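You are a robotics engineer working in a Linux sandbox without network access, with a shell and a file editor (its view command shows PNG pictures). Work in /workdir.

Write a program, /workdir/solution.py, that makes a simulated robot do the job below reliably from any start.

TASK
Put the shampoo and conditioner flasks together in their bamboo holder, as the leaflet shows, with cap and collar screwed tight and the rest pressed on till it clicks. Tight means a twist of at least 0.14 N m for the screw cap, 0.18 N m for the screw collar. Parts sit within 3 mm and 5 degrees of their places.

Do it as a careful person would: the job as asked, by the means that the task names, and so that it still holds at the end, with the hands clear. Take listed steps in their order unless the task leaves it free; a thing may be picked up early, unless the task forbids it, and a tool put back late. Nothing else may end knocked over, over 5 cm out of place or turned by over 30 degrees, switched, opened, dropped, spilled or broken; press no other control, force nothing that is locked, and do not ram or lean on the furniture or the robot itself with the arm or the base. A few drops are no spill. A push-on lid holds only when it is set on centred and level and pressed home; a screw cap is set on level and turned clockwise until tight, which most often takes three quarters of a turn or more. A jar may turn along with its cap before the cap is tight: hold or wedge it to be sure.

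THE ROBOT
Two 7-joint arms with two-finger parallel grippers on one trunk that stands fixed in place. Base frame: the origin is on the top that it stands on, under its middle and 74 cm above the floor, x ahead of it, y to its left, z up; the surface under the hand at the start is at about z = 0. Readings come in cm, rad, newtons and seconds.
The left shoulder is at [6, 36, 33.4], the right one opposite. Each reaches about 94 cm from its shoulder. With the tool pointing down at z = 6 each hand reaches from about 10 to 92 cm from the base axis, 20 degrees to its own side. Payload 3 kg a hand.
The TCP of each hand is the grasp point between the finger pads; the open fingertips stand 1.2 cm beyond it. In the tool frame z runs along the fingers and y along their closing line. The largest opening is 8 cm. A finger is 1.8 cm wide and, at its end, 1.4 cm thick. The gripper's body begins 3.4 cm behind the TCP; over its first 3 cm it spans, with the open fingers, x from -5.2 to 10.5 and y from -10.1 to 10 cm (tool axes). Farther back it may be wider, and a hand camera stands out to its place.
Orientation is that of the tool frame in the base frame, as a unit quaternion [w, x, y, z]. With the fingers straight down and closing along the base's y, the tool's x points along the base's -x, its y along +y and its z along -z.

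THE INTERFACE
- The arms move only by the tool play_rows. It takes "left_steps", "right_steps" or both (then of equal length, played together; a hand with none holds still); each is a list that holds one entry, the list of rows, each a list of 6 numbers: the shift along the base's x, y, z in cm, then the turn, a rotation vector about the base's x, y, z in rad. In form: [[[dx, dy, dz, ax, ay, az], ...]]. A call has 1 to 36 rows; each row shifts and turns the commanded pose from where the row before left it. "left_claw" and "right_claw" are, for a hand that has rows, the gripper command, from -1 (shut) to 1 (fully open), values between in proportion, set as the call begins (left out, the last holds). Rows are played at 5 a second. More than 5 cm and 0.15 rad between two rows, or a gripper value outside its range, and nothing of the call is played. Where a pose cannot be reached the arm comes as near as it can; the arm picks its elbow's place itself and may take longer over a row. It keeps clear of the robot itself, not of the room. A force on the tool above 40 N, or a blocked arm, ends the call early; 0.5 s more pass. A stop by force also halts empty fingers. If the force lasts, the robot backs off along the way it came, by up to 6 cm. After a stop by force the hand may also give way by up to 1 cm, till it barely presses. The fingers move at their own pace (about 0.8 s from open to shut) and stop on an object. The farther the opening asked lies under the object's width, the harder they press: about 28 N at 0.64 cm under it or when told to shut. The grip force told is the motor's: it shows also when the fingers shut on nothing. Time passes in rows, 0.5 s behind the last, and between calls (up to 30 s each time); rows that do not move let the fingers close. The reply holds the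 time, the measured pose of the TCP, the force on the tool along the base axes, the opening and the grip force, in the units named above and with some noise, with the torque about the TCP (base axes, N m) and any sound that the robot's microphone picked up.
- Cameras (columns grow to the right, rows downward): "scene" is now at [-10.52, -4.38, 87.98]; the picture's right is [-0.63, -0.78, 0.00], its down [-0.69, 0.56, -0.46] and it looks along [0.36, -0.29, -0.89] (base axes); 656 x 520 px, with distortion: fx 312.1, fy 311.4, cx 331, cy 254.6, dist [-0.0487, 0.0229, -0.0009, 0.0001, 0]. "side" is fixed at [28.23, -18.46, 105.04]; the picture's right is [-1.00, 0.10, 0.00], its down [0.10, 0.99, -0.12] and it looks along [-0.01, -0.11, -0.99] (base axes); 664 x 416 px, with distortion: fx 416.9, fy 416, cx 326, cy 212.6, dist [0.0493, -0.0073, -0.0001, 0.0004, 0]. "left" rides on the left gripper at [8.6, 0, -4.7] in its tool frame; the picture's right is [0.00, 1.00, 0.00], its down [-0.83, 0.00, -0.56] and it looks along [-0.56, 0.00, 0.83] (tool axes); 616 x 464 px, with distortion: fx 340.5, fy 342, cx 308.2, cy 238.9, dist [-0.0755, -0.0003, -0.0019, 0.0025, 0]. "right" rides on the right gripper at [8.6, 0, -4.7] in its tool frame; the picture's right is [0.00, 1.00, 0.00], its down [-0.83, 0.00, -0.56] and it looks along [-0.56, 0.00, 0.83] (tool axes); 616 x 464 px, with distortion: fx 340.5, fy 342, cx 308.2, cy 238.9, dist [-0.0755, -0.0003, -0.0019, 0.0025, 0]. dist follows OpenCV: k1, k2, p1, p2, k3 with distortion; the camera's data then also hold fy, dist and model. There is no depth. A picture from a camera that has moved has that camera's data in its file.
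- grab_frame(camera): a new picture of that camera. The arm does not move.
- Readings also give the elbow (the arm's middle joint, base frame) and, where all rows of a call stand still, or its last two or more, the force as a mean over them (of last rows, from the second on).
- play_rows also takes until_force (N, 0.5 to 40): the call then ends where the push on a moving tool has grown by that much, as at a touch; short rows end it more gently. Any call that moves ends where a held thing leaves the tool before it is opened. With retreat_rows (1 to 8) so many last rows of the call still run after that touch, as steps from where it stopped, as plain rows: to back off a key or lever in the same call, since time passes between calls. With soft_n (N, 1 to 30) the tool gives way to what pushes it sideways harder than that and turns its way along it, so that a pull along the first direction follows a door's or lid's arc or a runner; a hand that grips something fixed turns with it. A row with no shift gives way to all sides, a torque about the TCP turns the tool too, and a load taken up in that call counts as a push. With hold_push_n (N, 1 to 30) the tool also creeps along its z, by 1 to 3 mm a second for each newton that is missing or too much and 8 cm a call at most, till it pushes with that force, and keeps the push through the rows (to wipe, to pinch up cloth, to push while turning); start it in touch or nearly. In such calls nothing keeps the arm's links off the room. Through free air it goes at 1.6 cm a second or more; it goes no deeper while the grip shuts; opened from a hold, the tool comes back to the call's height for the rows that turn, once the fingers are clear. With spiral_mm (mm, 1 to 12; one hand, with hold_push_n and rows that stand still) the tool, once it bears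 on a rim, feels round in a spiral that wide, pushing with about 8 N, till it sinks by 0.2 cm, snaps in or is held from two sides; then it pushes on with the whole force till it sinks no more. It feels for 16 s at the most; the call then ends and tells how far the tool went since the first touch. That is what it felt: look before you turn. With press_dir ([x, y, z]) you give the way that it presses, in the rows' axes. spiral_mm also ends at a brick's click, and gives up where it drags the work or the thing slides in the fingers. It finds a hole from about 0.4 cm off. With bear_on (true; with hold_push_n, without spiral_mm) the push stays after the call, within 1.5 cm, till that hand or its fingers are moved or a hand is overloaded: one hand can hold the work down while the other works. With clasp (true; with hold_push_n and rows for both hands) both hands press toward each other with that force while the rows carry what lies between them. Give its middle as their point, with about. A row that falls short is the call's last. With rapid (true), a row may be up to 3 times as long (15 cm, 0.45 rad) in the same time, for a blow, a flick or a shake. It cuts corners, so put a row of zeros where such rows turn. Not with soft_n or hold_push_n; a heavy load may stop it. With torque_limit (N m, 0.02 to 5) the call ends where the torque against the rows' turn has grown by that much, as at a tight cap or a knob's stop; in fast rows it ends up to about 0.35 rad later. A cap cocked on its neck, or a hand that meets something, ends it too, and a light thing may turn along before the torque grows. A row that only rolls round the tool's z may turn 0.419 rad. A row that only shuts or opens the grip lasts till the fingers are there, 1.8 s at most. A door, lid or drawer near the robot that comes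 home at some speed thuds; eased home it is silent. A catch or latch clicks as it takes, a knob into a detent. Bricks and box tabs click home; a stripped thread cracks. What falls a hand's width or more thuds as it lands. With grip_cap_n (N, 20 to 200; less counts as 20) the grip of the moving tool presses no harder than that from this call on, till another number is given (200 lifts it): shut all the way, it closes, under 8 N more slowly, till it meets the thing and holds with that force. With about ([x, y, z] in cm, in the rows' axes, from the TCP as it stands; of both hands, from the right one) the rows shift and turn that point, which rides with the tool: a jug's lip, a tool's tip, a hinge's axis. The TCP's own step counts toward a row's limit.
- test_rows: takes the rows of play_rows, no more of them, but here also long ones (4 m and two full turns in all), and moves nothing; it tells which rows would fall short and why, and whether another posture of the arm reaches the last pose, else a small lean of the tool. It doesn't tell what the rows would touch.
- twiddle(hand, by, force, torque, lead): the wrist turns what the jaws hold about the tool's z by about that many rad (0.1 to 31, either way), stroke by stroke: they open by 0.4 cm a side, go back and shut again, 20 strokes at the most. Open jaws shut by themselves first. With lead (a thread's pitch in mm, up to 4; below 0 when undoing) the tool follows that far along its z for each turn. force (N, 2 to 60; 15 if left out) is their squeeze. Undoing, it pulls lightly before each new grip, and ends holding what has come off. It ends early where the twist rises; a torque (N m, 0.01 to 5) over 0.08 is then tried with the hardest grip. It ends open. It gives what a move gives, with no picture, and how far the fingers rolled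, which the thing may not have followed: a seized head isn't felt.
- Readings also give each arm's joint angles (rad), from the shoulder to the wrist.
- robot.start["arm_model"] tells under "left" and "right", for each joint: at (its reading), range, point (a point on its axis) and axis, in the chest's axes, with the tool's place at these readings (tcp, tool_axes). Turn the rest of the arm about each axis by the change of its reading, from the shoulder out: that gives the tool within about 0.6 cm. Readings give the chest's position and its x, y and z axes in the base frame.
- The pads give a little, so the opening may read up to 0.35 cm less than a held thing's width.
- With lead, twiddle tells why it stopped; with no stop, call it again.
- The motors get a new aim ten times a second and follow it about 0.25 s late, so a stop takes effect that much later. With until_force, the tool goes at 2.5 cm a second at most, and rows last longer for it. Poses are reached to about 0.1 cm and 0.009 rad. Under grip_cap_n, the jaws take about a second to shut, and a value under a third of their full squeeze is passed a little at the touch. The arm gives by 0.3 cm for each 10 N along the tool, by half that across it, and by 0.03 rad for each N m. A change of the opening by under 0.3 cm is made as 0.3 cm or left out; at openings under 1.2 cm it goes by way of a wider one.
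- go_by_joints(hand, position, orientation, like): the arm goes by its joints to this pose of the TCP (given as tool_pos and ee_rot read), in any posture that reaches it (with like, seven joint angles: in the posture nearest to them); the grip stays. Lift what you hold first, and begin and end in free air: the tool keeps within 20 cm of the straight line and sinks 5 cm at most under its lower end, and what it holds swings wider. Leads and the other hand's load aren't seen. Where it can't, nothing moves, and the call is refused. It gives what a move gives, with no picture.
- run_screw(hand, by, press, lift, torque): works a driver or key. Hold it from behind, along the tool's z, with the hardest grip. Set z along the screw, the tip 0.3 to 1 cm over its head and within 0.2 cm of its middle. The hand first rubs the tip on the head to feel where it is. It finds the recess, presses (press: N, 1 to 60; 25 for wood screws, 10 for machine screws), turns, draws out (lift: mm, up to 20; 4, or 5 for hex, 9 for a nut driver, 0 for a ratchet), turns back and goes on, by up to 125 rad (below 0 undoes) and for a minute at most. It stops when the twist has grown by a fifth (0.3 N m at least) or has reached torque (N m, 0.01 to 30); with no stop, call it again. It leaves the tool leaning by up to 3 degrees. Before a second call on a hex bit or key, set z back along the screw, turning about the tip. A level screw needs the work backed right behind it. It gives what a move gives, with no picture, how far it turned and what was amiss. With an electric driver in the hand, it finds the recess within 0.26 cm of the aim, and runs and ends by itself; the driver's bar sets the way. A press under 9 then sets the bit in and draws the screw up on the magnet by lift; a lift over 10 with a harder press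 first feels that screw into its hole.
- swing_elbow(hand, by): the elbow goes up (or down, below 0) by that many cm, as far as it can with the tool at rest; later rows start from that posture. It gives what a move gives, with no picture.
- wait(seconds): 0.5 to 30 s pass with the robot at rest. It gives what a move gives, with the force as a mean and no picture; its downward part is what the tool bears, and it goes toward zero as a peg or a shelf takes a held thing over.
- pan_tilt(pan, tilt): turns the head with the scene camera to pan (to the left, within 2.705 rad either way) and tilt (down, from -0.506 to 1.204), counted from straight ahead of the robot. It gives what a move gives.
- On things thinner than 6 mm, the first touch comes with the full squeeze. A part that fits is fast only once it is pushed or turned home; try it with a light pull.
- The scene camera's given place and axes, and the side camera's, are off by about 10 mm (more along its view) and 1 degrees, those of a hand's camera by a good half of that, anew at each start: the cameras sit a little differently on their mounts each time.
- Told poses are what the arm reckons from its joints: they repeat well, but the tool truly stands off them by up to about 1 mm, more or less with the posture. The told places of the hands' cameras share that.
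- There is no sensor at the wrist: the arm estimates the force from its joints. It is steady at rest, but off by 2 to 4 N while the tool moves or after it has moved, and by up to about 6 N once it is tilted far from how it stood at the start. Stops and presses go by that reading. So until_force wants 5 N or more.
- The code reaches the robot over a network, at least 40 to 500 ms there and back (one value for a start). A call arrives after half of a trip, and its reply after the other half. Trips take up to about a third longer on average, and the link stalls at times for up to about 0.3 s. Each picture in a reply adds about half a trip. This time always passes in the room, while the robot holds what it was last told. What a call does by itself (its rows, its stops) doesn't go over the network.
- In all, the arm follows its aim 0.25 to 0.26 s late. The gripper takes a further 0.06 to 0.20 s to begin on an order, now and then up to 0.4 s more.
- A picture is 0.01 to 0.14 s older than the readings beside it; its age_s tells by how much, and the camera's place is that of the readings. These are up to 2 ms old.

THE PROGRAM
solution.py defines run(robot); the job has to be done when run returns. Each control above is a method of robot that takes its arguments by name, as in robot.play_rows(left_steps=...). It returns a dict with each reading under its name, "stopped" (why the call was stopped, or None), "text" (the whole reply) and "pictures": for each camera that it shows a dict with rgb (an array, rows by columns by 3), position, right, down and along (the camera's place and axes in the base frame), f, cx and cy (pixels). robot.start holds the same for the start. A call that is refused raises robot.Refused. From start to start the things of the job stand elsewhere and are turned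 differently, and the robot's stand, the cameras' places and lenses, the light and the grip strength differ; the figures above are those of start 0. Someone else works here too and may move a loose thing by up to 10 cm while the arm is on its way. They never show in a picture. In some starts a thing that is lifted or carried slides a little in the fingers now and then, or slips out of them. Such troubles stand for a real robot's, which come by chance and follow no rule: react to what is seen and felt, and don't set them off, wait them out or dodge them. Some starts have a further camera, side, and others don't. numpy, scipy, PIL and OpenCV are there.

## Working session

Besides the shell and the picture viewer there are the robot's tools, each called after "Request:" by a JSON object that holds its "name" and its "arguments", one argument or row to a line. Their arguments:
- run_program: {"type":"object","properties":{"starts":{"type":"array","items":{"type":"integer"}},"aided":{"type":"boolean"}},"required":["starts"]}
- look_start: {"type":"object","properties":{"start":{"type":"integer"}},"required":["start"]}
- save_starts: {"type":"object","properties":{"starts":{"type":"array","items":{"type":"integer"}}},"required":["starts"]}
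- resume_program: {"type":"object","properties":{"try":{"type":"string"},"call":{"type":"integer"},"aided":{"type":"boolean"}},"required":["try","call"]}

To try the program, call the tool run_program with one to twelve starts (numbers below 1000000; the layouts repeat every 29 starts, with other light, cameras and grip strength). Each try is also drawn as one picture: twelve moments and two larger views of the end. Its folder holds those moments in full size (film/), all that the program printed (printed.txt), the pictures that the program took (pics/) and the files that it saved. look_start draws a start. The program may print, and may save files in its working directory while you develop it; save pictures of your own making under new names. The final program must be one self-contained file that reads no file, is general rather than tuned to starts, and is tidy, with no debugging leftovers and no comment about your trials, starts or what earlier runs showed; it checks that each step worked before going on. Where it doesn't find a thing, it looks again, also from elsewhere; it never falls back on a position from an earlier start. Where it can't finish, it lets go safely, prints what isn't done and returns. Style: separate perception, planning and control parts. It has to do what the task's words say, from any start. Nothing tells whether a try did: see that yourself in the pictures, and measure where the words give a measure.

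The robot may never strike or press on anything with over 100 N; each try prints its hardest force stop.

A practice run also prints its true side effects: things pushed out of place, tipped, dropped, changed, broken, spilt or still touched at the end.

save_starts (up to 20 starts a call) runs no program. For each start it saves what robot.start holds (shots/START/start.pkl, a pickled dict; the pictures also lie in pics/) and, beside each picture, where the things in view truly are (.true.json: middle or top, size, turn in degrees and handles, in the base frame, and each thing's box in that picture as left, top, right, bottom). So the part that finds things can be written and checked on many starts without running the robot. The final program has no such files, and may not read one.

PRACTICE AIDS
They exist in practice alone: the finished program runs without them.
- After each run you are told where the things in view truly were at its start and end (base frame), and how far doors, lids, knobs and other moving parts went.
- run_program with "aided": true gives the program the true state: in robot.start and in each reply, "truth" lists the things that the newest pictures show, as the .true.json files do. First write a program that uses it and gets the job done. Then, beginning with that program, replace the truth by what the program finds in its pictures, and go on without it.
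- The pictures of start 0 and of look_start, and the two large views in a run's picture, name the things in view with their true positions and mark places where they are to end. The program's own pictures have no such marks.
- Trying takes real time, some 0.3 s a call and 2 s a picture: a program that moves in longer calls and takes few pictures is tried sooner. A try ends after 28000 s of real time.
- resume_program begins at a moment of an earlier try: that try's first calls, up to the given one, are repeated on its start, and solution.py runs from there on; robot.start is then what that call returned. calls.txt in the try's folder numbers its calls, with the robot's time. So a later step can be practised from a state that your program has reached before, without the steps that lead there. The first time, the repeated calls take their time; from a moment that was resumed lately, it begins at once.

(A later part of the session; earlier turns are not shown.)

View /tmp/m.png

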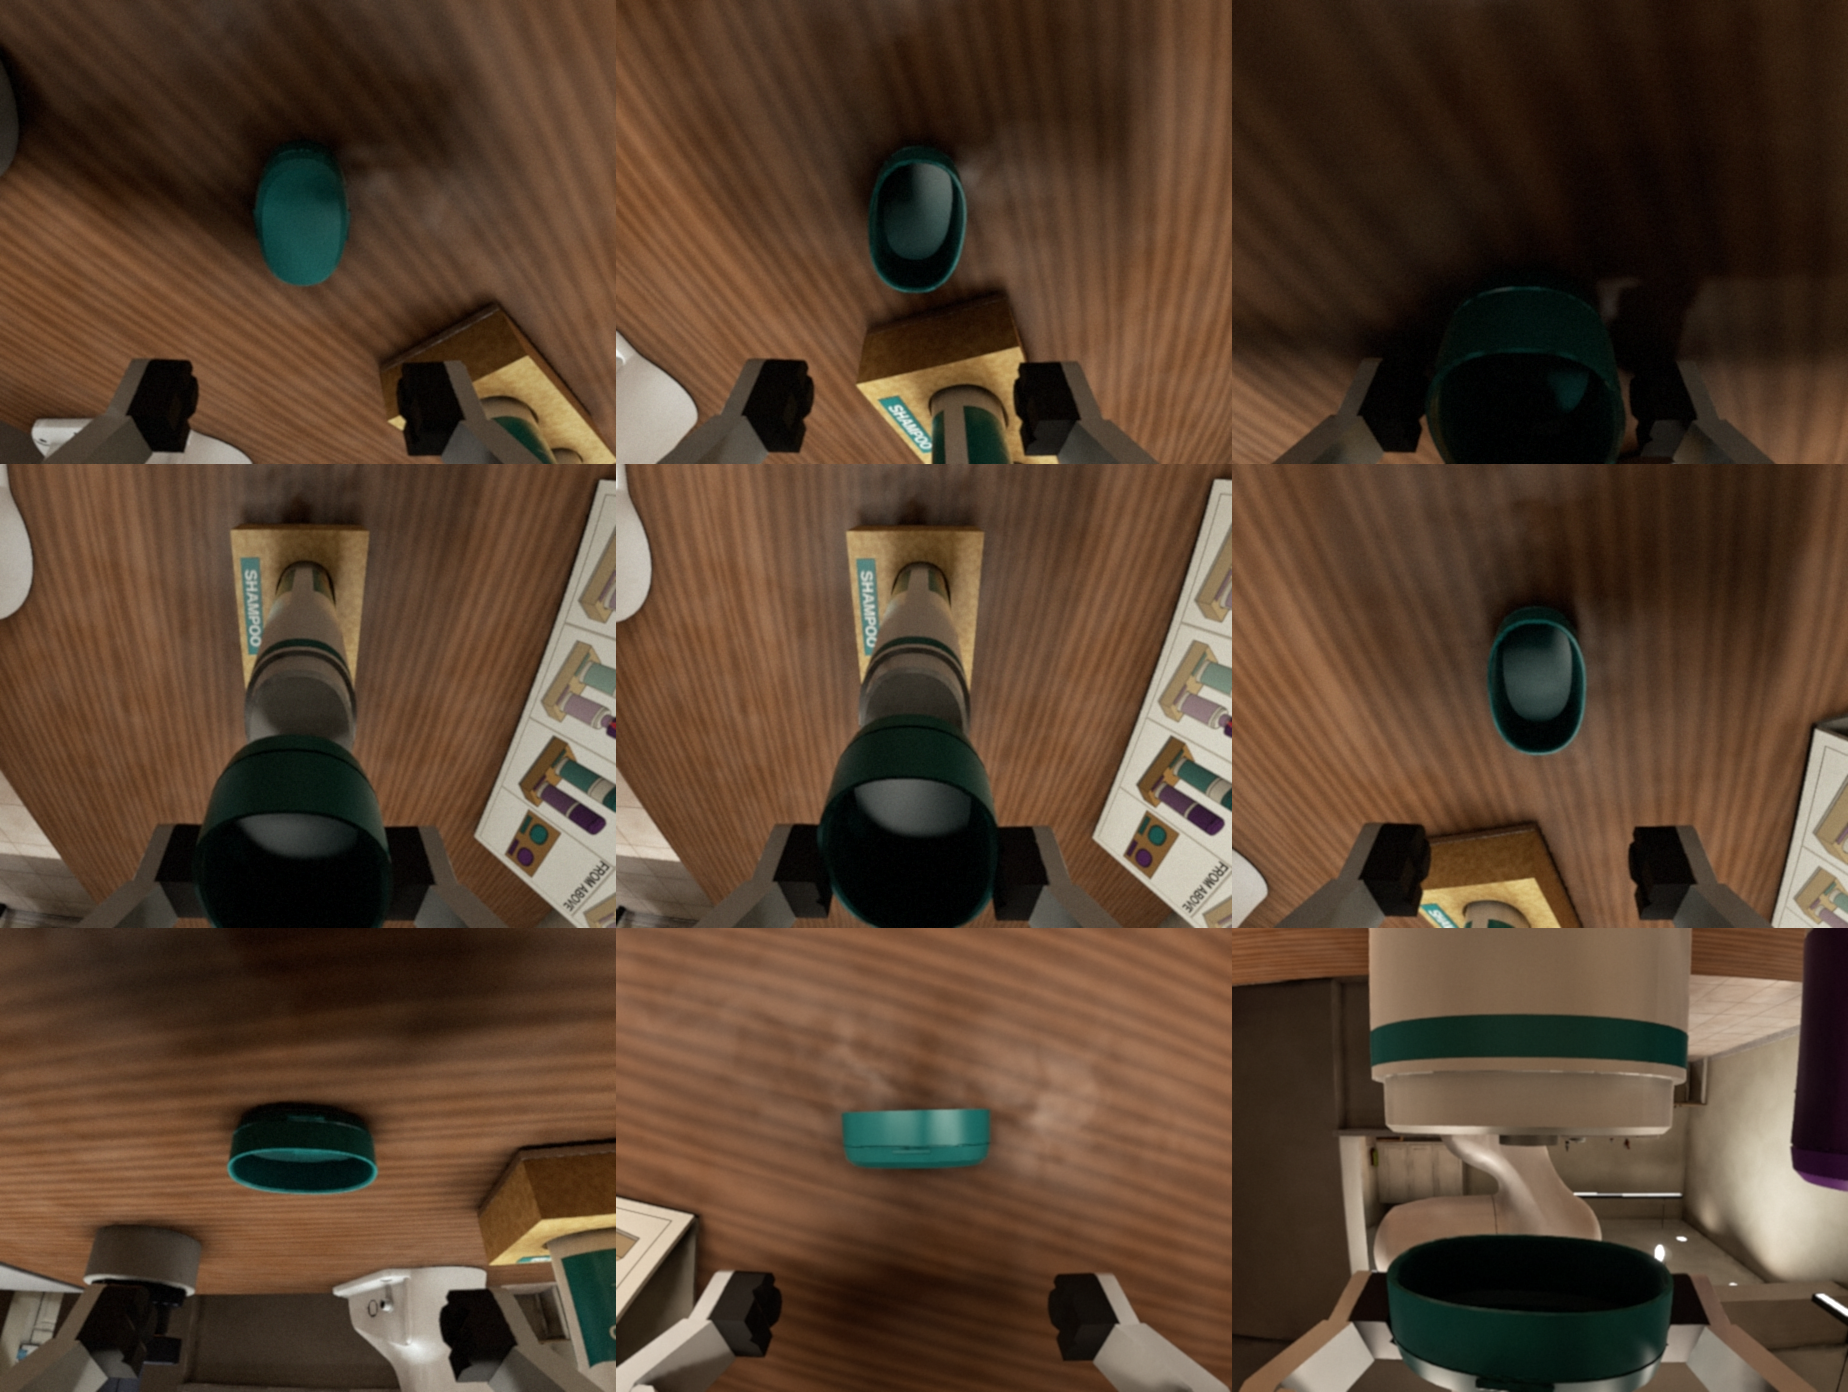

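```bash
cd /workdir; cat dev/k_model.py dev/k_view.py
```

```text
# --------------------------------------------------------------------------
# Perception: how the things look
# --------------------------------------------------------------------------

GRAIN = 0.35        # size of a model's patches
ANGLES = np.arange(48) * PI / 24

Patches = namedtuple("Patches", "points normals colours areas")
Edges = namedtuple("Edges", "points spans normals colours sharp")   # normals, colours: of the left and right patch


def joined(records):
    return type(records[0])(*map(np.concatenate, zip(*records)))


def selected(record, index):
    return type(record)(*(field[index] for field in record))


def mesh(rings, colours, grain=GRAIN, paint=None):
    """Patches and edges of the surface between closed rings of points, with one colour from each ring to the next."""
    rows, tints = [], []
    for low, high, colour in zip(rings, rings[1:], colours):
        count = math.ceil(np.linalg.norm(high - low, axis=1).max() / grain)
        rows += [low + (high - low) * k / count for k in range(count)]
        tints += [colour] * count
    grid = np.array(rows + [rings[-1]])
    onward = np.roll(grid, -1, 1)
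    normals = np.cross(onward[1:] - grid[:-1], grid[1:] - onward[:-1]) / 2
    points = (grid[1:] + grid[:-1] + onward[1:] + onward[:-1]) / 4
    colours = np.repeat(tints, grid.shape[1]).reshape(points.shape[:2])
    painted = colours if paint is None else paint(points, colours)
    areas, normals = np.linalg.norm(normals, axis=-1), unit(normals)

    def edges(start, end, sides, tinted):
        sharp = ((sides(normals)[..., 0, :] * sides(normals)[..., 1, :]).sum(-1) < 0.87) | (tinted & (np.ptp(sides(painted), axis=2) > 0))
        return Edges(((start + end) / 2).reshape(-1, 3), (end - start).reshape(-1, 3), sides(normals).reshape(-1, 2, 3),
                     sides(painted).reshape(-1, 2), sharp.ravel())

    round_about = edges(grid[1:-1], onward[1:-1], lambda a: np.stack([a[1:], a[:-1]], 2), paint is None)
    upward = edges(grid[:-1], grid[1:], lambda a: np.stack([np.roll(a, 1, 1), a], 2), True)
    return Patches(points.reshape(-1, 3), normals.reshape(-1, 3), painted.ravel(), areas.ravel()), joined([round_about, upward])


def oblong(length, width, z, count, middle=(0, 0)):
    """A ring of points round a rectangle, with count of them on each side."""
    corners = np.array([(1, -1), (1, 1), (-1, 1), (-1, -1), (1, -1)]) * [length / 2, width / 2] + middle
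    flat = np.vstack([np.linspace(a, b, count, endpoint=False) for a, b in zip(corners, corners[1:])])
    return np.c_[flat, np.full(len(flat), z)]


def within_oval(points, a, b, power=OVAL_POWER):
    return np.abs(points[..., 0] / np.maximum(a, 1e-3)) ** power + np.abs(points[..., 1] / np.maximum(b, 1e-3)) ** power < 1


class Model:
    """A thing's surface. meets(rays, margin) tells which rays, each a row of points, pass through it."""

    def __init__(self, meshes, meets, keep=lambda points: np.ones(len(points), bool)):
        self.meets, self.edges = meets, joined([edges for _, edges in meshes])
        patches = joined([selected(meshes[0][0], keep(meshes[0][0].points))] + [patches for patches, _ in meshes[1:]])
        marks = (np.arange(500) + np.random.default_rng(0).random(500)) / 500 * patches.areas.sum()
        self.patches = selected(patches, np.random.default_rng(0).permutation(np.searchsorted(np.cumsum(patches.areas), marks)))
        self.colours = np.argsort(-np.bincount(self.patches.colours))[:len(set(self.patches.colours))]
        self.middle = (patches.points.min(0) + patches.points.max(0)) / 2
        self.radius = np.linalg.norm(patches.points - self.middle, axis=1).max() + GRAIN

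    def hides(self, T, eye, points, margin):
        """Which points the thing, at pose T and grown by a margin, hides from the eye."""
        eye, points = apply(inverse(T), eye), apply(inverse(T), points)
        rays = unit(eye - points)
        nearest = ((self.middle - points) * rays).sum(1)
        half = np.sqrt(np.maximum(0, (self.radius + margin) ** 2 + nearest ** 2 - ((self.middle - points) ** 2).sum(1)))
        first, last = np.maximum(0.08, nearest - half), np.minimum(nearest + half, np.linalg.norm(eye - points, axis=1))
        hidden = last > first
        if hidden.any():
            steps = first[hidden, None] + (last - first)[hidden, None] * np.linspace(0, 1, 28) ** 1.5
            hidden[hidden] = self.meets(points[hidden, None] + steps[..., None] * rays[hidden, None], margin)
        return hidden


def part_model(shape):
    top, foot, (z, a, b) = shape.top_bore, shape.foot_bore, shape.rings[:, :3].T
    below = [(foot[2], *foot[:2]), (0, *foot[:2])] if foot else [(0, 0, 0)]
    above = [(z[-1], *top[:2]), (z[-1] - top[2], *top[:2])] if top else [(z[-1], 0, 0)]
    profile = below + list(shape.rings[:, :3]) + above
    colours = [shape.rings[0, 3]] * len(below) + list(shape.rings[:, 3]) + [shape.rings[-1, 3]] * len(above)

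    def label(points, colours):
        return np.where(np.abs(points[..., 1]) < shape.label_gap, WHITE, colours)

    def meets(rays, margin):
        height, power = rays[..., 2], 2 if shape.round else OVAL_POWER
        inside = within_oval(rays, np.interp(height, z, a) + margin, np.interp(height, z, b) + margin, power)
        level, hollow = (height > -margin) & (height < z[-1] + margin), np.zeros_like(inside)
        for bore, depth in ((top, z[-1] - height), (foot, height)):
            if bore:
                hollow |= (depth < bore[2] - margin) & within_oval(rays, bore[0] - margin, bore[1] - margin, power)
        return (level & inside & ~hollow).any(1) | ((level & hollow).any(1) & (level & ~inside).any(1))

    rings = [ring_points(*ring, ANGLES) for ring in profile]
    return Model([mesh(rings, np.array(colours, int), paint=label if shape.label_gap else None)], meets)


def holder_model():
    length, width, height = HOLDER_SIZE
    meshes = [mesh([oblong(length * k, width * k, z, 24) for k, z in ((0, 0), (1, 0), (1, height), (0, height))], [BAMBOO] * 3, 0.7)]
    pockets = [np.array(step.seat) for step in STEPS if step.base == HOLDER]
    for (x, y, floor), colour in zip(pockets, (TEAL, PURPLE)):
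        rings = ((height, 3.6, 2.35), (height, 3.45, 2.2), (height - 0.2, 3.25, 2.0), (floor, 3.25, 2.0), (floor, 0, 0))
        meshes.append(mesh([ring_points(*ring, ANGLES) + (x, y, 0) for ring in rings], [BAMBOO] * 4, 0.7))
        rings = [oblong(*size, height, 10, (x, -3.35)) for size in ((7.4, 1.5), (7.2, 1.3), (0, 0))]
        meshes.append(mesh(rings, [BAMBOO, colour], 0.7))

    def in_pocket(points, margin):
        return np.any([within_oval(points - pocket, 3.35 - margin, 2.1 - margin) & (points[..., 2] > pocket[2] + margin)
                       for pocket in pockets], 0)

    def meets(rays, margin):
        return ((np.abs(rays - [0, 0, height / 2]) < HOLDER_SIZE / 2 + margin).all(-1) & ~in_pocket(rays, margin)).any(1)

    def bare(points):
        labelled = (np.abs(np.abs(points[:, 0]) - pockets[1][0]) < 3.7) & (np.abs(points[:, 1] + 3.35) < 0.75)
        return (points[:, 2] > 0) & ~in_pocket(points, -0.25) & ~labelled

    return Model(meshes, meets, bare)


def leaflet_model():
    width, height = LEAFLET_SIZE
    face = LEAFLET_SHEET @ pose([0, 0, height / 2], turn([PI / 2, 0, 0]))
    rings = [apply(face, oblong(width * k, height * k, z, 30)) for k, z in ((0, -0.01), (1, 0), (0, 0.01))]
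    ridge = apply(LEAFLET_SHEET, [0, 0, height])

    def meets(rays, margin):
        spread = (ridge[1] - LEAFLET_SHEET[1, 3]) * (1 - rays[..., 2] / ridge[2])
        return ((np.abs(rays[..., 0]) < width / 2 + margin) & (np.abs(rays[..., 1] - ridge[1]) < spread + margin)).any(1)

    return Model([mesh(rings, [WHITE, WHITE], 2.0)], meets)


MODELS = {HOLDER: holder_model(), LEAFLET: leaflet_model(), **{name: part_model(shape) for name, shape in SHAPES.items()}}
LEAFLET_HULL = np.vstack([MODELS[LEAFLET].patches.points, oblong(LEAFLET_SIZE[0], 26, 0, 8, (0, 3.5))])


# --------------------------------------------------------------------------
# Perception: one picture
# --------------------------------------------------------------------------

DARK = 12           # pixel values under this are mostly grain
WOOD_TONE = np.array([0.33, -0.28, 0.5])     # log ratios of red and blue to green, and log brightness
COLOUR_ODDS = np.array([     # log odds of each colour against wood, as a polynomial in a pixel's tone
    (9.2, -50.7, -26.7, -0.2, -13.4, 2.3, 0.5, 32.8, -6.5, 6),
    (4, -99.4, -72.2, -0.3, 28.5, -18, -1.1, 42, -12.2, 0.1),
    (0.7, -6.2, 35.7, -2.1, 44.5, 10.7, -0.4, 20.6, 7.5, -6.3),
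    (-3.3, -35.2, 4.3, -2.2, 66.3, 21.8, 0.1, 1.1, -3, -23.2),
    (-3.4, -81.4, -69.7, -4.2, 24.1, 8.9, 2.1, 53.6, -26.6, -18.9),
    (-1.7, -71.7, -70.3, 2.3, -0.4, -32.1, 1.6, -9.9, -6.1, 0.9)], np.float32)
COARSE = 4          # pixels to a cell of the robot's depth map
FINGER_PIECES = [((-0.95, 0.95), (0, 1.65), (-0.9, 1.15), 0.0), ((-1.0, 1.0), (0.7, 1.75), (-4.5, -0.5), -0.5)]    # x, y, z, slant
PAD_EDGES = np.array([[(0.88, 0.25, 0.96), (0.88, 0.8, 0.96)], [(0.88, 0.93, 0.75), (0.88, 0.93, -0.4)],
                      [(-0.88, 0.8, -0.53), (-0.88, 0.2, -0.53)]])

Outline = namedtuple("Outline", "points pixels normals lengths colours")    # colours: left and right; -1 is the background


def relative_change(change, level):
    """A change of colour against the colour there, with hue counting more than brightness."""
    brighter = (change * unit(level)).sum(-1, keepdims=True) * unit(level)
    return (3 * change - 2 * brighter) / np.linalg.norm(level, axis=-1, keepdims=True)


class View:
    """A picture, with where its camera stood and what the robot hides in it."""

    def __init__(self, camera, picture, joints, tool, opening, mount=np.eye(4)):
        self.camera, self.tool, self.opening = camera, tool, opening
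        self.lens = np.array([[picture["f"], 0, picture["cx"]], [0, picture.get("fy", picture["f"]), picture["cy"]], [0, 0, 1]])
        self.distortion = np.array(picture.get("dist", np.zeros(5)), float)
        axes = turn(rotvec_of(np.c_[picture["right"], picture["down"], picture["along"]]))
        self.told = pose(picture["position"] if tool is None else tool[:3, 3] + axes @ CAMERA_AXES.T @ CAMERA_PLACE, axes)
        self.image = cv2.GaussianBlur(picture["rgb"].astype(np.float32), (0, 0), 0.7)
        self.size = np.array(self.image.shape[1::-1])
        logs = np.log(self.image + DARK / 2)
        self.tones = np.dstack([logs[..., 0] - logs[..., 1], logs[..., 2] - logs[..., 1], logs.mean(-1) - 4])
        self.odds, self.lit, self.things = None, None, {}
        self.set_mount(mount)
        self.robot_depth = self.depth_of_robot(joints)[:self.size[1], :self.size[0]]
        self.robot_mask = np.isfinite(self.robot_depth)

    def set_mount(self, mount):
        self.frame = self.told @ mount
        self.eye, self.fingers = self.frame[:3, 3], np.zeros(self.size[::-1], np.uint8)
        for side in () if self.tool is None else (-1, 1):
            for *sides, slant in FINGER_PIECES:
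                x, y, z = np.array(np.meshgrid(*sides)).reshape(3, -1)
                self.fill(self.fingers, apply(self.tool, np.c_[x, side * (self.opening / 2 + y + slant * (z - z.max())), z]))

    def depth_of_robot(self, joints):
        cells = np.stack(np.meshgrid(*(np.arange(COARSE // 2, n + COARSE // 2, COARSE) for n in self.size)), -1)
        rays = self.rays(cells)
        depth = np.full(len(rays), np.inf, np.float32)
        for hand in HANDS:
            frames = link_frames(hand, joints[hand])
            spheres = np.c_[arm_spheres(frames)[0], ARM_SPHERES[:, 4]]
            gripper = np.c_[placed_spheres(frames[0, 8], tool_spheres(WIDEST)), tool_spheres(WIDEST)[:, 3]]
            for *centre, radius in spheres[~FOREARM] if hand == self.camera else np.vstack([spheres, gripper]):
                along = rays @ (centre - self.eye)
                chord = radius ** 2 + along ** 2 - ((centre - self.eye) ** 2).sum()
                hit = (chord > 0) & (along > 0)
                depth[hit] = np.minimum(depth[hit], along[hit] - np.sqrt(chord[hit]))
        for solid in CAMERA_MAST[:-1] + ARM_FEET:
            along, going = np.zeros(len(rays)), np.arange(len(rays))
            for _ in range(24):
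                gap = solid.distance(self.eye + along[going, None] * rays[going])
                along[going] += gap
                depth[going[gap < 0.1]] = np.minimum(depth, along)[going[gap < 0.1]]
                going = going[(gap >= 0.1) & (along[going] < 150)]
        return cv2.resize(depth.reshape(cells.shape[:2]), None, fx=COARSE, fy=COARSE, interpolation=cv2.INTER_NEAREST)

    def cast(self):
        """How far the table's wood is off its usual tone, or None if too little of it is seen in good light."""
        points = np.array([(x, y, 0.0) for x in range(8, 56) for y in range(-44, 45)])
        tones = self.lookup(self.tones, self.project(points[self.shows(points)])) - WOOD_TONE
        tones = tones[(np.hypot(tones[:, 0], tones[:, 1]) < 0.22) & (np.abs(tones[:, 2]) < 0.7)]
        return np.median(tones, 0) * [1, 1, 0] if len(tones) > 300 else None

    def classify(self, cast):
        """Works out for each pixel the chance of each colour, and how deep in shade it is."""
        u, v, light = np.moveaxis(self.tones - cast.astype(np.float32), -1, 0)
        terms = np.dstack([np.ones_like(u), u, v, light, u * u, v * v, light * light, u * v, u * light, v * light])
        logs = np.dstack([terms @ COLOUR_ODDS.T, np.zeros_like(u)])
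        odds = np.exp(logs - logs.max(-1, keepdims=True))
        self.lit = np.clip((light + 1.7) / 0.5, 0, 1)
        self.odds = np.dstack([odds * (self.lit / odds.sum(-1))[..., None], np.clip((1.2 - light) / 2.2, 0, 1)])
        self.odds[..., [YELLOW, BAMBOO]] += 0.6 * self.odds[..., [BAMBOO, YELLOW]]

    def fill(self, mask, points):
        cv2.fillConvexPoly(mask, cv2.convexHull(self.project(points).round().astype(np.int32)), 1)

    def project(self, points):
        """Pixels of points; those behind or far beside the camera land outside the picture."""
        local = (points - self.eye) @ self.frame[:3, :3]
        x, y = (local[..., i] / np.maximum(local[..., 2], np.hypot(local[..., 0], local[..., 1]) / 1.8 + 1e-6) for i in (0, 1))
        k1, k2, p1, p2, k3 = self.distortion
        r = x * x + y * y
        radial = 1 + r * (k1 + r * (k2 + r * k3))
        u, v = x * radial + 2 * p1 * x * y + p2 * (r + 2 * x * x), y * radial + 2 * p2 * x * y + p1 * (r + 2 * y * y)
        return np.stack([u, v], -1) * np.diag(self.lens)[:2] + self.lens[:2, 2]

    def rays(self, pixels):
        flat = cv2.undistortPoints(np.array(pixels, float).reshape(-1, 1, 2), self.lens, self.distortion)[:, 0]
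        return unit(np.c_[flat, np.ones(len(flat))]) @ self.frame[:3, :3].T

    def lookup(self, layer, pixels, *channel):
        u, v = (np.clip(pixels[..., i].round().astype(int), 0, self.size[i] - 1) for i in (0, 1))
        return layer[(v, u, *channel)]

    def shows(self, points, things={}, margin=0.1):
        """Which points lie in the picture and are not hidden by the robot or by things (name: pose)."""
        pixels = self.project(points)
        shown = ((pixels > 3) & (pixels < self.size - 4)).all(1) & (self.lookup(self.fingers, pixels) == 0)
        shown &= self.lookup(self.robot_depth, pixels) > np.linalg.norm(points - self.eye, axis=1) - 2
        for name, T in things.items():
            shown[shown] = ~MODELS[name].hides(T, self.eye, points[shown], margin)
        return shown

    def coverage(self, points):
        """How surely a small part at each of these points would have been noticed."""
        return (self.scale(points) > 6) * np.mean([self.shows(points + 1.5 * yawed(k * PI / 2)[0], self.things) for k in range(4)], 0) ** 2

    def level_points(self, pixels, height):
        """Where the rays through pixels meet a level plane; far off for those that don't."""
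        rays = self.rays(pixels)
        return self.eye + rays * np.abs(self.eye[2] - height) / np.maximum(rays[:, 2:] * np.sign(height - self.eye[2]), 0.01)

    def scale(self, point):
        """Pixels to a cm at a point."""
        return self.lens[0, 0] / np.linalg.norm(point - self.eye, axis=-1)

    def outline(self, group, others):
        """The visible pieces of the contours and creases of some things, with others standing about."""
        things = {**others, **group}
        return joined([self.contours(name, T, {other: X for other, X in things.items() if other != name})
                       for name, T in group.items()])

    def contours(self, name, T, others):
        model = MODELS[name]
        sight = unit(apply(inverse(T), self.eye) - model.edges.points)
        facing = np.einsum("nsi,ni->ns", model.edges.normals, sight) > 0
        wanted = (facing[:, 0] != facing[:, 1]) | (facing[:, 0] & model.edges.sharp)
        edges, colours = selected(model.edges, wanted), np.where(facing, model.edges.colours, -1)[wanted]
        outline = self.pieces(apply(T, edges.points), edges.spans @ T[:3, :3].T, colours)
        shown = self.shows(outline.points, others) & (outline.lengths > 0.3)
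        shown[shown] = ~model.hides(T, self.eye, outline.points[shown], -0.03)
        return selected(outline, shown)

    def pad_outline(self):
        ends = np.concatenate([(PAD_EDGES + [0, self.opening / 2, 0]) * [1, side, 1] for side in (-1, 1)])
        marks = apply(self.tool, np.linspace(ends[:, 0], ends[:, 1], 7))
        points, spans = (marks[1:] + marks[:-1]).reshape(-1, 3) / 2, np.diff(marks, axis=0).reshape(-1, 3)
        return self.pieces(points, spans, np.tile(np.repeat([(SHADE, -1), (-1, SHADE)], len(PAD_EDGES), 0), (6, 1)))

    def pieces(self, points, spans, colours):
        along = self.project(points + spans / 2) - self.project(points - spans / 2)
        return Outline(points, self.project(points), unit(along[:, ::-1] * [-1, 1]), np.linalg.norm(along, axis=1), colours)

    def evidence(self, outline, reach):
        """For each piece of an outline and each step across it, how much the picture there looks like that edge."""
        steps = np.arange(-reach - 2, reach + 3)
        pixels = outline.pixels[:, None] + steps[:, None] * outline.normals[:, None]
        sideways = (outline.normals[:, ::-1] * [1, -1] * np.minimum(outline.lengths / 3, 2)[:, None])[:, None]
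        rgb = np.mean([cv2.remap(self.image, (pixels + k * sideways).astype(np.float32), None, cv2.INTER_LINEAR,
                                 borderMode=cv2.BORDER_REPLICATE) for k in (-1, 0, 1)], 0)
        change, level = rgb[:, 3:-1] - rgb[:, 1:-3], cv2.blur(rgb, (9, 1), borderType=cv2.BORDER_REPLICATE)[:, 2:-2] + DARK
        contrast = np.linalg.norm(relative_change(change, level), axis=-1)
        likeness = contrast / (contrast + 0.25)
        own = np.where(outline.colours < 0, outline.colours[:, ::-1], outline.colours)
        left, right = self.lookup(self.odds, pixels[:, :-4], own[:, :1]), self.lookup(self.odds, pixels[:, 4:], own[:, 1:])
        open_left, open_right = (outline.colours < 0).T[..., None]
        match = np.where(open_left, right - left / 2, np.where(open_right, left - right / 2, (left + right) / 2))
        return contrast, (likeness * (0.25 + 0.75 * np.maximum(match, 0))).astype(np.float32)

    def ridges(self):
        """The edges that the picture itself shows: their pixels, normals and weights."""
        level = cv2.blur(self.image, (7, 7)) + DARK
        dx, dy = (relative_change(cv2.Sobel(self.image, -1, *order) / 4, level) for order in ((1, 0), (0, 1)))
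        xx, yy, xy = (dx * dx).sum(-1), (dy * dy).sum(-1), (dx * dy).sum(-1)
        contrast = np.sqrt((xx + yy + np.hypot(xx - yy, 2 * xy)) / 2)
        rows, columns = np.nonzero(contrast > 0.08 + 3 / level.mean(-1))
        angles = np.arctan2(2 * xy[rows, columns], (xx - yy)[rows, columns]) / 2
        pixels, normals = np.c_[columns, rows], np.c_[np.cos(angles), np.sin(angles)]
        before, here, after = (map_coordinates(contrast, (pixels + k * normals).T[::-1], order=1) for k in (-1, 0, 1))
        pixels = pixels + normals * ((after - before) / (2 * np.maximum(2 * here - before - after, 1e-6)))[:, None]
        crest = (here > before) & (here >= after)
        return pixels[crest], normals[crest], (here ** 2 / (here ** 2 + 0.06))[crest]

    def agreement(self, outline, width):
        """How much of the picture's edges an outline accounts for, and how surely each of its pieces is there."""
        pixels, normals, weights = self.ridges
        near = ((pixels > outline.pixels.min(0) - 4) & (pixels < outline.pixels.max(0) + 4)).all(1)
        pairs = KDTree(pixels[near]).sparse_distance_matrix(KDTree(outline.pixels), outline.lengths.max() / 2 + 3, output_type="ndarray")
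        ridge, piece = pairs["i"], pairs["j"]
        across = ((pixels[near][ridge] - outline.pixels[piece]) * outline.normals[piece]).sum(1)
        hits = np.exp(-across ** 2 / (2 * width ** 2)) * (normals[near][ridge] * outline.normals[piece]).sum(1) ** 8
        hits *= pairs["v"] ** 2 - across ** 2 < (outline.lengths[piece] / 2 + 0.7) ** 2
        accounted, found = np.zeros(near.sum()), np.zeros(len(outline.pixels))
        np.maximum.at(accounted, ridge, hits)
        np.maximum.at(found, piece, hits)
        return accounted @ weights[near], found

    def slopes(self, outline, pivot):
        """How far each piece moves across itself, in pixels, for a shift and for a turn about the pivot."""
        gradient = np.stack([((self.project(outline.points + step) - outline.pixels) * outline.normals).sum(1)
                             for step in np.eye(3) / 100], 1) * 100
        return np.c_[gradient, np.cross(outline.points - pivot, gradient)]
```

```bash
cd /workdir; cat dev/k_fit.py; cat dev/t_held.py | head -70; cat dev/x_log.py | head -120
```

```text
# --------------------------------------------------------------------------
# Perception: laying outlines on the edges in a picture. Parameters are counted
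# in deviations from what was expected; a freedom is the twist for each of them.
# --------------------------------------------------------------------------

Trace = namedtuple("Trace", "slopes weights contrast likeness")
MountFit = namedtuple("MountFit", "mount poses doubt agreement")    # agreement: the share of each picture's outline that fits

MOUNT_DOUBT = np.array([0.6] * 3 + [0.015] * 3)
ARM_DOUBT = 0.04
MODEL_DOUBT = 0.03
MOUNT_TRIES = 7


def on_table(shift, spin):
    return np.diag([shift, shift, 0, 0, 0, spin])[[0, 1, 5]]


def twisted(twist, pivot=np.zeros(3)):
    """The motion that shifts by twist[:3] and turns by twist[3:] about the pivot."""
    return pose(pivot + twist[:3], turn(twist[3:])) @ pose(-pivot)


def traced(view, outline, reach, pivot):
    return Trace(view.slopes(outline, pivot), outline.lengths / 12, *view.evidence(outline, reach))


def best_guess(trace, x):
    """The parameters, among many tried, under which the most pieces lie on edges; x is where the trace was taken."""
    random, reach, best, spread = np.random.default_rng(0), trace.likeness.shape[1] // 2, x, 1.2
    rows = np.arange(len(trace.weights))
    for width in (reach / 8, reach / 12, 0):
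        table = cv2.GaussianBlur(trace.likeness, (0, 1), max(width, 0.8), borderType=cv2.BORDER_REPLICATE)
        table = np.c_[table, table.mean(1)] * trace.weights[:, None]
        tried = best + random.normal(0, spread, (400, len(x))) * (np.arange(400) > 0)[:, None]
        columns = np.round((tried - x) @ trace.slopes.T).astype(int) + reach
        columns[(columns < 0) | (columns > 2 * reach)] = -1
        best, spread = tried[(8 * table[rows, columns].sum(1) - (tried ** 2).sum(1) / 2).argmax()], spread / 2.5
    return best


def settled(trace, x, start):
    """Least squares from start on, with each piece drawn to the likeliest edge near it."""
    reach, rows = trace.likeness.shape[1] // 2, np.arange(len(trace.weights))
    before, here, after = trace.contrast[:, :-2], trace.contrast[:, 1:-1], trace.contrast[:, 2:]
    peaks = np.arange(1 - reach, reach) + np.clip((after - before) / (2 * np.maximum(2 * here - before - after, 1e-6)), -1, 1)
    strength = np.where((here >= before) & (here >= after), trace.likeness[:, 1:-1], 0) ** 2
    for width in (2.0, 1.5, 1.0, 1.0):
        misses = peaks - (trace.slopes @ (start - x))[:, None]
        chances = strength * np.exp(-misses ** 2 / (2 * width ** 2))
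        chosen = chances.argmax(1)
        weights = 4 * trace.weights * chances[rows, chosen] / (chances.sum(1) + 0.05) * np.sqrt(strength[rows, chosen])
        information = (trace.slopes.T * weights) @ trace.slopes + np.eye(len(x))
        start = start + np.linalg.solve(information, trace.slopes.T @ (weights * misses[rows, chosen]) - start)
    return start, information


def fitted(view, group, others, pivot, freedom, searches=2):
    """The motion that lays the outline of some things (name: pose) on the picture, and what doubt of it is left."""
    x, information = np.zeros(len(freedom)), np.eye(len(freedom))
    scale = view.scale(pivot)
    stray = scale * np.abs(freedom[:, :3]).max()
    for stage in range(searches + 2):
        motion = twisted(x @ freedom, pivot)
        outline = view.outline({name: motion @ T for name, T in group.items()}, others)
        if not len(outline.points):
            break
        reach = int(np.clip(2.5 * stray / (stage + 1), 7, 36)) if stage < searches else 5
        trace = traced(view, outline, reach, apply(motion, pivot))
        trace = trace._replace(slopes=trace.slopes @ freedom.T, weights=trace.weights / (1 + (MODEL_DOUBT * scale) ** 2))
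        x, information = settled(trace, x, best_guess(trace, x) if stage < searches else x)
    return twisted(x @ freedom, pivot), np.sqrt(np.diag(np.linalg.inv(information)))


def best_mount(views, poses):
    """The best of several fits of a camera's mount, begun from different guesses."""
    random, best = np.random.default_rng(0), mount_fit(views, poses, np.zeros(6))
    for attempt in range(MOUNT_TRIES):
        guess = pose_gap(np.eye(4), best.mount) / MOUNT_DOUBT if attempt % 2 == 0 else np.zeros(6)
        fit = mount_fit(views, poses, guess + random.normal(0, 0.8 if attempt % 2 else 0.3, 6))
        best = max(best, fit, key=lambda fit: fit.agreement.sum())
    for view in views:
        view.set_mount(best.mount)
    return best


def mount_fit(views, poses, guess):
    """The camera's place on its mount and the things' poses that fit several pictures."""
    freedom, pivots = on_table(0.7, 0.1), {name: middle_of(name, T) for name, T in poses.items()}
    columns = {key: slice(6 + 3 * i, 9 + 3 * i) for i, key in enumerate([*poses, *views])}
    x = np.r_[guess, np.zeros(3 * len(columns))]
    for stage, reach in enumerate((24, 14, 8, 5, 5, 5)):
        mount, traces, pulls = twisted(x[:6] * MOUNT_DOUBT), [], []
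        now = {name: twisted(x[columns[name]] @ freedom, pivots[name]) @ T for name, T in poses.items()}
        for view in views:
            view.set_mount(mount)
            things = {name: shifted(T, x[columns[view]] * ARM_DOUBT) for name, T in now.items()}
            outlines = {name: view.outline({name: T}, things) for name, T in things.items()}
            for name, outline in {**outlines, **({None: view.pad_outline()} if stage else {})}.items():
                if len(outline.points) < 8:
                    continue
                trace = traced(view, outline, reach, view.eye)
                shift, slopes = trace.slopes[:, :3], np.zeros((len(outline.points), len(x)))
                slopes[:, :6] = -(trace.slopes.reshape(-1, 3) @ view.frame[:3, :3]).reshape(-1, 6) * MOUNT_DOUBT
                own = shift * 0.2
                if name:
                    slopes[:, columns[name]] = view.slopes(outline, middle_of(name, things[name])) @ freedom.T
                    slopes[:, columns[view]] = shift * ARM_DOUBT
                    own = np.c_[slopes[:, columns[name]], 0.7 * shift @ unit(pivots[name] - view.eye)]
                traces.append(trace._replace(slopes=slopes))
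                if stage < 3:
                    alone, zero = trace._replace(slopes=own / (1 + stage / 2)), np.zeros(own.shape[1])
                    pulls.append(alone.slopes @ settled(alone, zero, best_guess(alone, zero))[0])
        trace = joined(traces)
        if pulls:
            x = x + agreed_step(trace, np.concatenate(pulls), x)
        else:
            x, information = settled(trace, x, x)
    outlines = [joined([view.outline(now, {}), view.pad_outline()]) for view in views]
    agreement = [np.average(view.agreement(outline, 1.0)[1], weights=outline.lengths) for view, outline in zip(views, outlines)]
    return MountFit(mount, now, np.sqrt(np.diag(np.linalg.inv(information))[:6]), np.array(agreement))


def agreed_step(trace, pulls, x):
    """The change of the parameters that moves most pieces as far as they are pulled."""
    step = np.zeros(len(x))
    for width in (10, 5, 3, 2):
        trust = trace.weights / (1 + ((trace.slopes @ step - pulls) / width) ** 2) ** 2
        step = np.linalg.solve((trace.slopes.T * trust) @ trace.slopes + np.eye(len(x)), trace.slopes.T @ (trust * pulls) - x)
    return step
exec(open('/workdir/dev/vis.py').read())
def rebuild(v):
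    M=np.eye(4) if v['mount'] is None else np.array(v['mount']); w=View(v['camera'],picture_of(v),v['joints'],v['tool'],v['opening'],M); w.classify(np.array(v['cast']))
    W=World()
    for n,T in v['poses'].items(): W.put(n,T,v['doubts'][n])
    W.bases=dict(v['bases']); W.lost=set(v['lost']); E=Eyes(W); E.vouched=set(v['vouched'])
    if v['mount'] is not None: E.mounts[v['camera']]=M
    w.things=E.standing(); return w,E
def crop(w,name,T,poses,size=420,text=''):
    p=w.project(apply(T,SHAPES[name].hull))[0] if isinstance(w.project(apply(T,SHAPES[name].hull)),tuple) else w.project(apply(T,SHAPES[name].hull))
    p=p[np.isfinite(p).all(1)]; lo=np.clip(p.min(0)-25,0,None).astype(int); hi=np.minimum(p.max(0)+25,w.image.shape[1::-1]).astype(int)
    im=overlay(w,poses,3,box=(*lo,*hi)); k=size/max(im.shape[:2]); im=cv2.resize(im,None,fx=k,fy=k,interpolation=cv2.INTER_AREA)
    out=np.zeros((size,size,3),np.uint8); out[:im.shape[0],:im.shape[1]]=im[:size,:size]; cv2.putText(out,text,(4,14),0,.45,(0,255,255),1); return out
if __name__=='__main__':
    ims=[]
    for a in sys.argv[1:]:
        run,i=a.split(':'); v=load_run(run)[int(i)]; w,E=rebuild(v); n=v['held']; T0=E.world.poses[n]; T=E.locate_held(w,n)
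        ims+=[crop(w,n,T0,{n:T0},text=a+' prior'),crop(w,n,T0,{n:T if T is not None else T0},text='fit')]
    mont(ims,'/tmp/m.png',4 if len(ims)>2 else 2,1)


import pickle,time,traceback
LAST={'n':0}; VIEWS=[]
def _dump(o,f):
    import json
    def enc(x):
        if isinstance(x,np.ndarray): return int(x.sum()) if x.ndim==3 else x.round(4).tolist()
        if isinstance(x,np.generic): return x.item()
        return str(x)
    json.dump(o,open(f,'w'),default=enc)
def _brief(r,h):
    extra=[l for l in r['text'].split('\n') if not l.startswith(('left','right','chest','head ','head,','t:','stopped','truth','stops so far'))]
    return f"t={r['t']} p={r[h+'_tool_pos']} F={r[h+'_ft_force']} o={r[h+'_opening']} {re.sub(r' .(left|right) hand.: the force on the tool changed.*',' TOUCH',r['stopped'] or '')[:150]} {str(extra)[:200] if extra else ''}"
class Logged:
    def __init__(s,robot): s.r=robot; s.start=robot.start; s.Refused=robot.Refused; s.log=[('start',{},robot.start)]
    def __getattr__(s,name):
        def f(**k):
            LAST['n']+=1
            try: r=getattr(s.r,name)(**k)
            except s.Refused as e:
                s.log.append((name,k,str(e))); print(f"  #{LAST['n']} {name} REFUSED {e}"); raise
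            s.log.append((name,k,{a:b for a,b in r.items() if a not in('pictures','truth')})); LAST['reply']=r
            h=k.get('hand') or ('left' if 'left_steps' in k else 'right')
            opts={a:b for a,b in k.items() if a in('until_force','hold_push_n','spiral_mm','by')}
            if 'left_tool_pos' in r and (opts or r['stopped'] or 'heard' in r['text'] or 'short' in r['text'].split('truth')[0]): print(f"  #{LAST['n']} {name} {h} {opts} {_brief(r,h)}")
            return r
        return f
def _trace(cls,names):
    for n in names:
        def wrap(f,n=n):
            def g(self,*a,**k):
                d=''
                if a and isinstance(a[0],Transfer): d=f"{a[0].name} {a[0].hand} cost {a[0].cost:.1f} lean {math.degrees(math.acos(min(1,-a[0].pick.tool[2,2]))):.0f} at {a[0].pick.tool[:3,3].round(1)} spot {None if a[0].spot is None else a[0].spot[:3,3].round(1)}"
                elif a and isinstance(a[0],Step): d=a[0].name
                LAST['job']=self; print(f"#{LAST['n']} t={self.arms.state['t']} {n} {d}")
                return f(self,*a,**k)
            return g
        setattr(cls,n,wrap(getattr(cls,n)))
_trace(Job,'survey calibrate carry_out put_down fit confirm press_again screw_again withdraw look_at'.split())
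_run=run
_Z={'shampoo flask':8.9,'conditioner flask':8.9,'inner vial':15.1,'neck plug':16.4,'screw cap':16.4,'nozzle insert':17.9,'screw collar':16.0,'oval compartment':16.8,'tall flask top':17.3,'short flask top':19.3}
def _check(robot):
    T={}
    for c in ('scene','left','right'):
        t=robot.grab_frame(camera=c).get('truth') or []; T.update({a['name']:a for a in (t['things'] if isinstance(t,dict) else t)})
    bad=[]
    for s in STEPS if T else []:
        root=s
        while root.base!=HOLDER: root=step_of(root.base)
        if s.name not in T or root.name not in T: bad.append(s.name+' unseen'); continue
        a,b=T[s.name],T[root.name]; d=np.array(a['centre'])-[*b['centre'][:2],_Z[s.name]]; y=0 if SHAPES[s.name].round else (a['yaw']-b['yaw']+90)%180-90
        if np.linalg.norm(d)>.18 or a['tilt']>2 or abs(y)>3.5: bad.append(f"{s.name} {d.round(2)} tilt {a['tilt']} yaw {y}")
    return 'CHECK '+('; '.join(bad) if bad else 'ok' if T else 'unaided')
def run(robot):
    if getattr(robot,'offline',False) is True: return _logged(robot)
    import io; text=io.StringIO()
    with contextlib.redirect_stdout(text): _logged(robot)
    open('log.txt','w').write(text.getvalue()); lines=text.getvalue().split('\n')
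    print('\n'.join(l[:110] for l in lines if l and not l.startswith(('#','  #','   v','   mount','   CAL')))[-900:])
    print('BAD',sum(' BAD' in l for l in lines),'LOST',sum(' LOST ' in l for l in lines),'REFUSED',sum('REFUSED' in l for l in lines),'again',[l.split(' ',2)[2] for l in lines if '_again' in l and 'vial' not in l],_check(robot))
def _logged(robot):
    L=Logged(robot); t0=time.process_time()
    try: _run(L)
    except Exception: traceback.print_exc(file=__import__('sys').stdout)
    finally:
        print('cpu',round(time.process_time()-t0),'robot time',LAST['job'].arms.state['t'],'views',len(VIEWS),'calls',LAST['n'],'MB',__import__('resource').getrusage(0).ru_maxrss//1024)
        if getattr(robot,'offline',False) is not True:
            _dump([(n,k,r if isinstance(r,str) else {a:b for a,b in r.items() if a not in('pictures','truth','text','arm_model')}) for n,k,r in L.log],'calls.json')
            _dump(VIEWS,'views.json')
```

```bash
cd /workdir; cat dev/vis.py; cat dev/t_rest.py; cat dev/x_watch.py
```

```text
import os; os.environ.setdefault('OMP_NUM_THREADS','1'); os.environ.setdefault('MODS','geom parts arm coll model view fit see eyes plan')
exec(open('/workdir/dev/lib.py').read()); exec(open('/workdir/dev/data.py').read())
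sys.path.insert(0,'/workdir/dev'); from mont import mont
np.set_printoptions(suppress=True,linewidth=170,precision=3)
TINT=np.array([(255,255,255),(255,255,0),(255,0,255),(0,140,255),(0,255,255),(120,220,220),(0,60,120),(128,128,128),(0,255,0)])
def overlay(view,poses,s=1,gamma=.7,sides=False,box=None,text=''):
    im=(255*(view.image[...,::-1]/255)**gamma).astype(np.uint8); im=cv2.resize(im,None,fx=s,fy=s,interpolation=cv2.INTER_CUBIC)
    b=cv2.resize(view.fingers,None,fx=s,fy=s,interpolation=cv2.INTER_NEAREST); im[cv2.Canny(b*255,1,1)>0]=(0,0,255)
    for n,T in poses.items():
        o=view.outline({n:T},poses)
        for p,nn,l,c in zip(o.pixels,o.normals,o.lengths,o.colours):
            t=np.array([nn[1],-nn[0]])*l*.25; P=lambda q:tuple((((q+.5)*s-.5)*16).astype(int).tolist())
            cv2.line(im,P(p-t),P(p+t),(0,255,0),1,cv2.LINE_AA,4)
            if sides:
                for k,sg in((0,-2),(1,2)):
                    if c[k]>=0: cv2.circle(im,P(p+sg*nn),12,TINT[c[k]].tolist(),-1,8,4)
    if box is not None: im=im[box[1]*s:box[3]*s,box[0]*s:box[2]*s].copy()
    cv2.putText(im,text,(4,16),0,.5,(0,255,255),1)
    return im
CASTS={}
def make_view(v,M=np.eye(4)):
    w=View(v['camera'],picture_of(v),v['joints'],v['tool'],v['opening'],M); c=w.cast(); L=CASTS.setdefault((v['file'].split('/')[-3],v['camera']),[])
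    if c is not None: L.append(c)
    w.classify(np.median(L,0) if L else np.zeros(3)); return w
def classmap(w): return np.clip(w.odds[...,:7]@np.array([(255,255,255),(255,255,0),(255,0,255),(0,100,255),(0,255,255),(0,160,0),(60,20,20)]),0,255).astype(np.uint8)
def shot(n,cam='scene'):
    s=pickle.load(open(f'/workdir/shots/{n}/start.pkl','rb')); w=View(cam,s['pictures'][cam],{h:np.array(s[h+'_joint angles']) for h in HANDS},None,None); c=w.cast(); w.classify(c); return w
def truth_poses(v):
    """poses by the truth; None where the axis is unknown"""
    P={}
    for n,t in v['truth'].items():
        if n not in MODELS: continue
        if n==v['held']: T=v['poses'][n]; P[n]=shifted(T,np.array(t['centre'])-middle_of(n,T))
        elif n in SHAPES and t['tilt']>8 and (SHAPES[n].round or abs(t['tilt']-90)>5): continue
        else:
            P[n]=true_pose(t)
            if t['tilt']<3 and P[n][2,3]<.2: P[n][2,3]=0
    return P
exec(open('/workdir/dev/t_held.py').read().split("if __name__")[0])
def raw(w,name,T,size=300,text=''):
    p=w.project(apply(T,SHAPES[name].hull)); lo=np.clip(p.min(0)-15,0,None).astype(int); hi=np.minimum(p.max(0)+15,w.image.shape[1::-1]).astype(int)
    im=(255*(w.image[lo[1]:hi[1],lo[0]:hi[0],::-1]/255)**.7).astype(np.uint8); k=size/max(im.shape[:2]); im=cv2.resize(im,None,fx=k,fy=k,interpolation=cv2.INTER_CUBIC)
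    out=np.zeros((size,size,3),np.uint8); out[:im.shape[0],:im.shape[1]]=im[:size,:size]; cv2.putText(out,text,(4,14),0,.45,(0,255,255),1); return out
if __name__=='__main__':
    ims=[]
    for a in sys.argv[1:]:
        run,i,n=a.split(':'); v=load_run(run)[int(i)]; w,E=rebuild(v); n=next(k for k in SHAPES if n in k)
        F=detections(w,n,E.standing(n)); best={}
        for m in F: best.setdefault(round(tilt_of(m.pose),1),m)
        print(a,'true tilt',v['truth'][n]['tilt'],[(k,*np.round([m.merit,m.fill,m.seen],2).tolist()) for k,m in best.items()])
        ims.append(raw(w,n,F[0].pose if F else v['poses'][n],text=a[4:]+f" true {v['truth'][n]['tilt']}"))
        for k in (0.0,3.1): ims.append(crop(w,n,best[k].pose,{n:best[k].pose},300,f'{k} {best[k].merit:.2f}') if k in best else np.zeros((300,300,3),np.uint8))
    mont(ims,'/tmp/m.png',6,1)


# dev only: records the views, and prints how perception compares with the truth where a run is aided
def _err(view,name,T):
    t=view.rec['truth'].get(name)
    if t is None: return '' if not view.rec['truth'] else 'NOT IN TRUTH'
    if name==LEAFLET: return f"err {(T[:2,3]-t['centre'][:2]).round(1)} yaw {math.degrees(heading_of(T))-t['yaw']:.1f}"
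    d=middle_of(name,T)-t['centre']; a=math.degrees(tilt_of(T))-t['tilt']
    y=(math.degrees(heading_of(T))-t['yaw']+90)%180-90 if name==HOLDER or not SHAPES[name].round else 0
    return f"err {d.round(2)} tilt {a:.0f} yaw {y:.0f}"+(' BAD' if np.linalg.norm(d)>(.45 if view.camera in LAST['job'].eyes.mounts else 4) or abs(a)>12 else '')
def _watch():
    E=dict(Eyes.__dict__)
    def view(s,camera,picture,joints,tool,opening):
        v=E['view'](s,camera,picture,joints,tool,opening); t=LAST['reply'].get('truth') or []; t=t['things'] if isinstance(t,dict) else t; w=s.world
        v.rec=dict(camera=camera,picture=picture,joints=joints,opening=opening,tool=tool,truth={a['name']:a for a in t},poses=dict(w.poses),doubts=dict(w.doubts),lost=list(w.lost),bases=dict(w.bases),
                   held=LAST['job'].held,asked=[],call=LAST['n'],mount=s.mounts.get(camera),cast=np.median(s.casts[camera],0) if s.casts[camera] else np.zeros(3),vouched=list(s.vouched))
        v.n=len(VIEWS); VIEWS.append(v.rec); return v
    def discover(s,v,names):
        found=E['discover'](s,v,names)
        if names: v.rec['asked'].append(('discover',list(names)))
        for n in found: print(f'   v{v.n} found {n} {middle_of(n,s.world.poses[n]).round(1)} tilt {math.degrees(tilt_of(s.world.poses[n])):.0f}',_err(v,n,s.world.poses[n]))
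        return found
    def review(s,v,subject=None,held=None,strict=False):
        v.rec['asked'].append(('review',subject,strict)); before=dict(s.world.poses); d0=s.world.doubts[LEAFLET]
        moved=E['review'](s,v,subject,held,strict)
        for n in moved: print(f'   v{v.n} {"LOST" if n in s.world.lost else "MOVED"} {n} by {pose_gap(before[n],s.world.poses[n]).round(1)}',_err(v,n,s.world.poses[n]))
        if subject and subject not in moved: print(f'   v{v.n} sight {subject} by {pose_gap(before[subject],s.world.poses[subject])[[0,1,5]].round(2)}',_err(v,subject,s.world.poses[subject]))
        if s.world.doubts[LEAFLET]<d0: print(f'   v{v.n} leaflet refined',_err(v,LEAFLET,s.world.poses[LEAFLET]))
        return moved
    def calibrate(s,views):
        if views: views[-1].rec['asked'].append(('calibrate',[v.n for v in views]))
        good=E['calibrate'](s,views)
        if good: print('   mount',views[0].camera,pose_gap(np.eye(4),s.mounts[views[0].camera]).round(3),'holder',_err(views[0],HOLDER,s.world.poses[HOLDER]))
        else: print('   CALIBRATION FAILED',len(views))
        return good
    def locate_held(s,v,name):
        v.rec['asked'].append(('held',name)); T=E['locate_held'](s,v,name); R=v.tool[:3,:3].T
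        print(f'   v{v.n} held {name}','NOT SEEN' if T is None else f'by {(R@(middle_of(name,T)-middle_of(name,s.world.poses[name]))).round(2)} {np.degrees(R@pose_gap(s.world.poses[name],T)[3:]).round(0)} '+_err(v,name,T))
        return T
    def rise_on_seat(s,v,step):
        v.rec['asked'].append(('rise',step.name)); z=E['rise_on_seat'](s,v,step); t=v.rec['truth'].get(step.name)
        print(f'   v{v.n} rise {step.name}',z if z is None else round(z,2),'' if t is None else f"true {t['foot_top_z']} tilt {t['tilt']} {_err(v,step.name,s.world.poses[step.name])}")
        return z
    for f in (view,discover,review,calibrate,locate_held,rise_on_seat): setattr(Eyes,f.__name__,f)
_watch()
```

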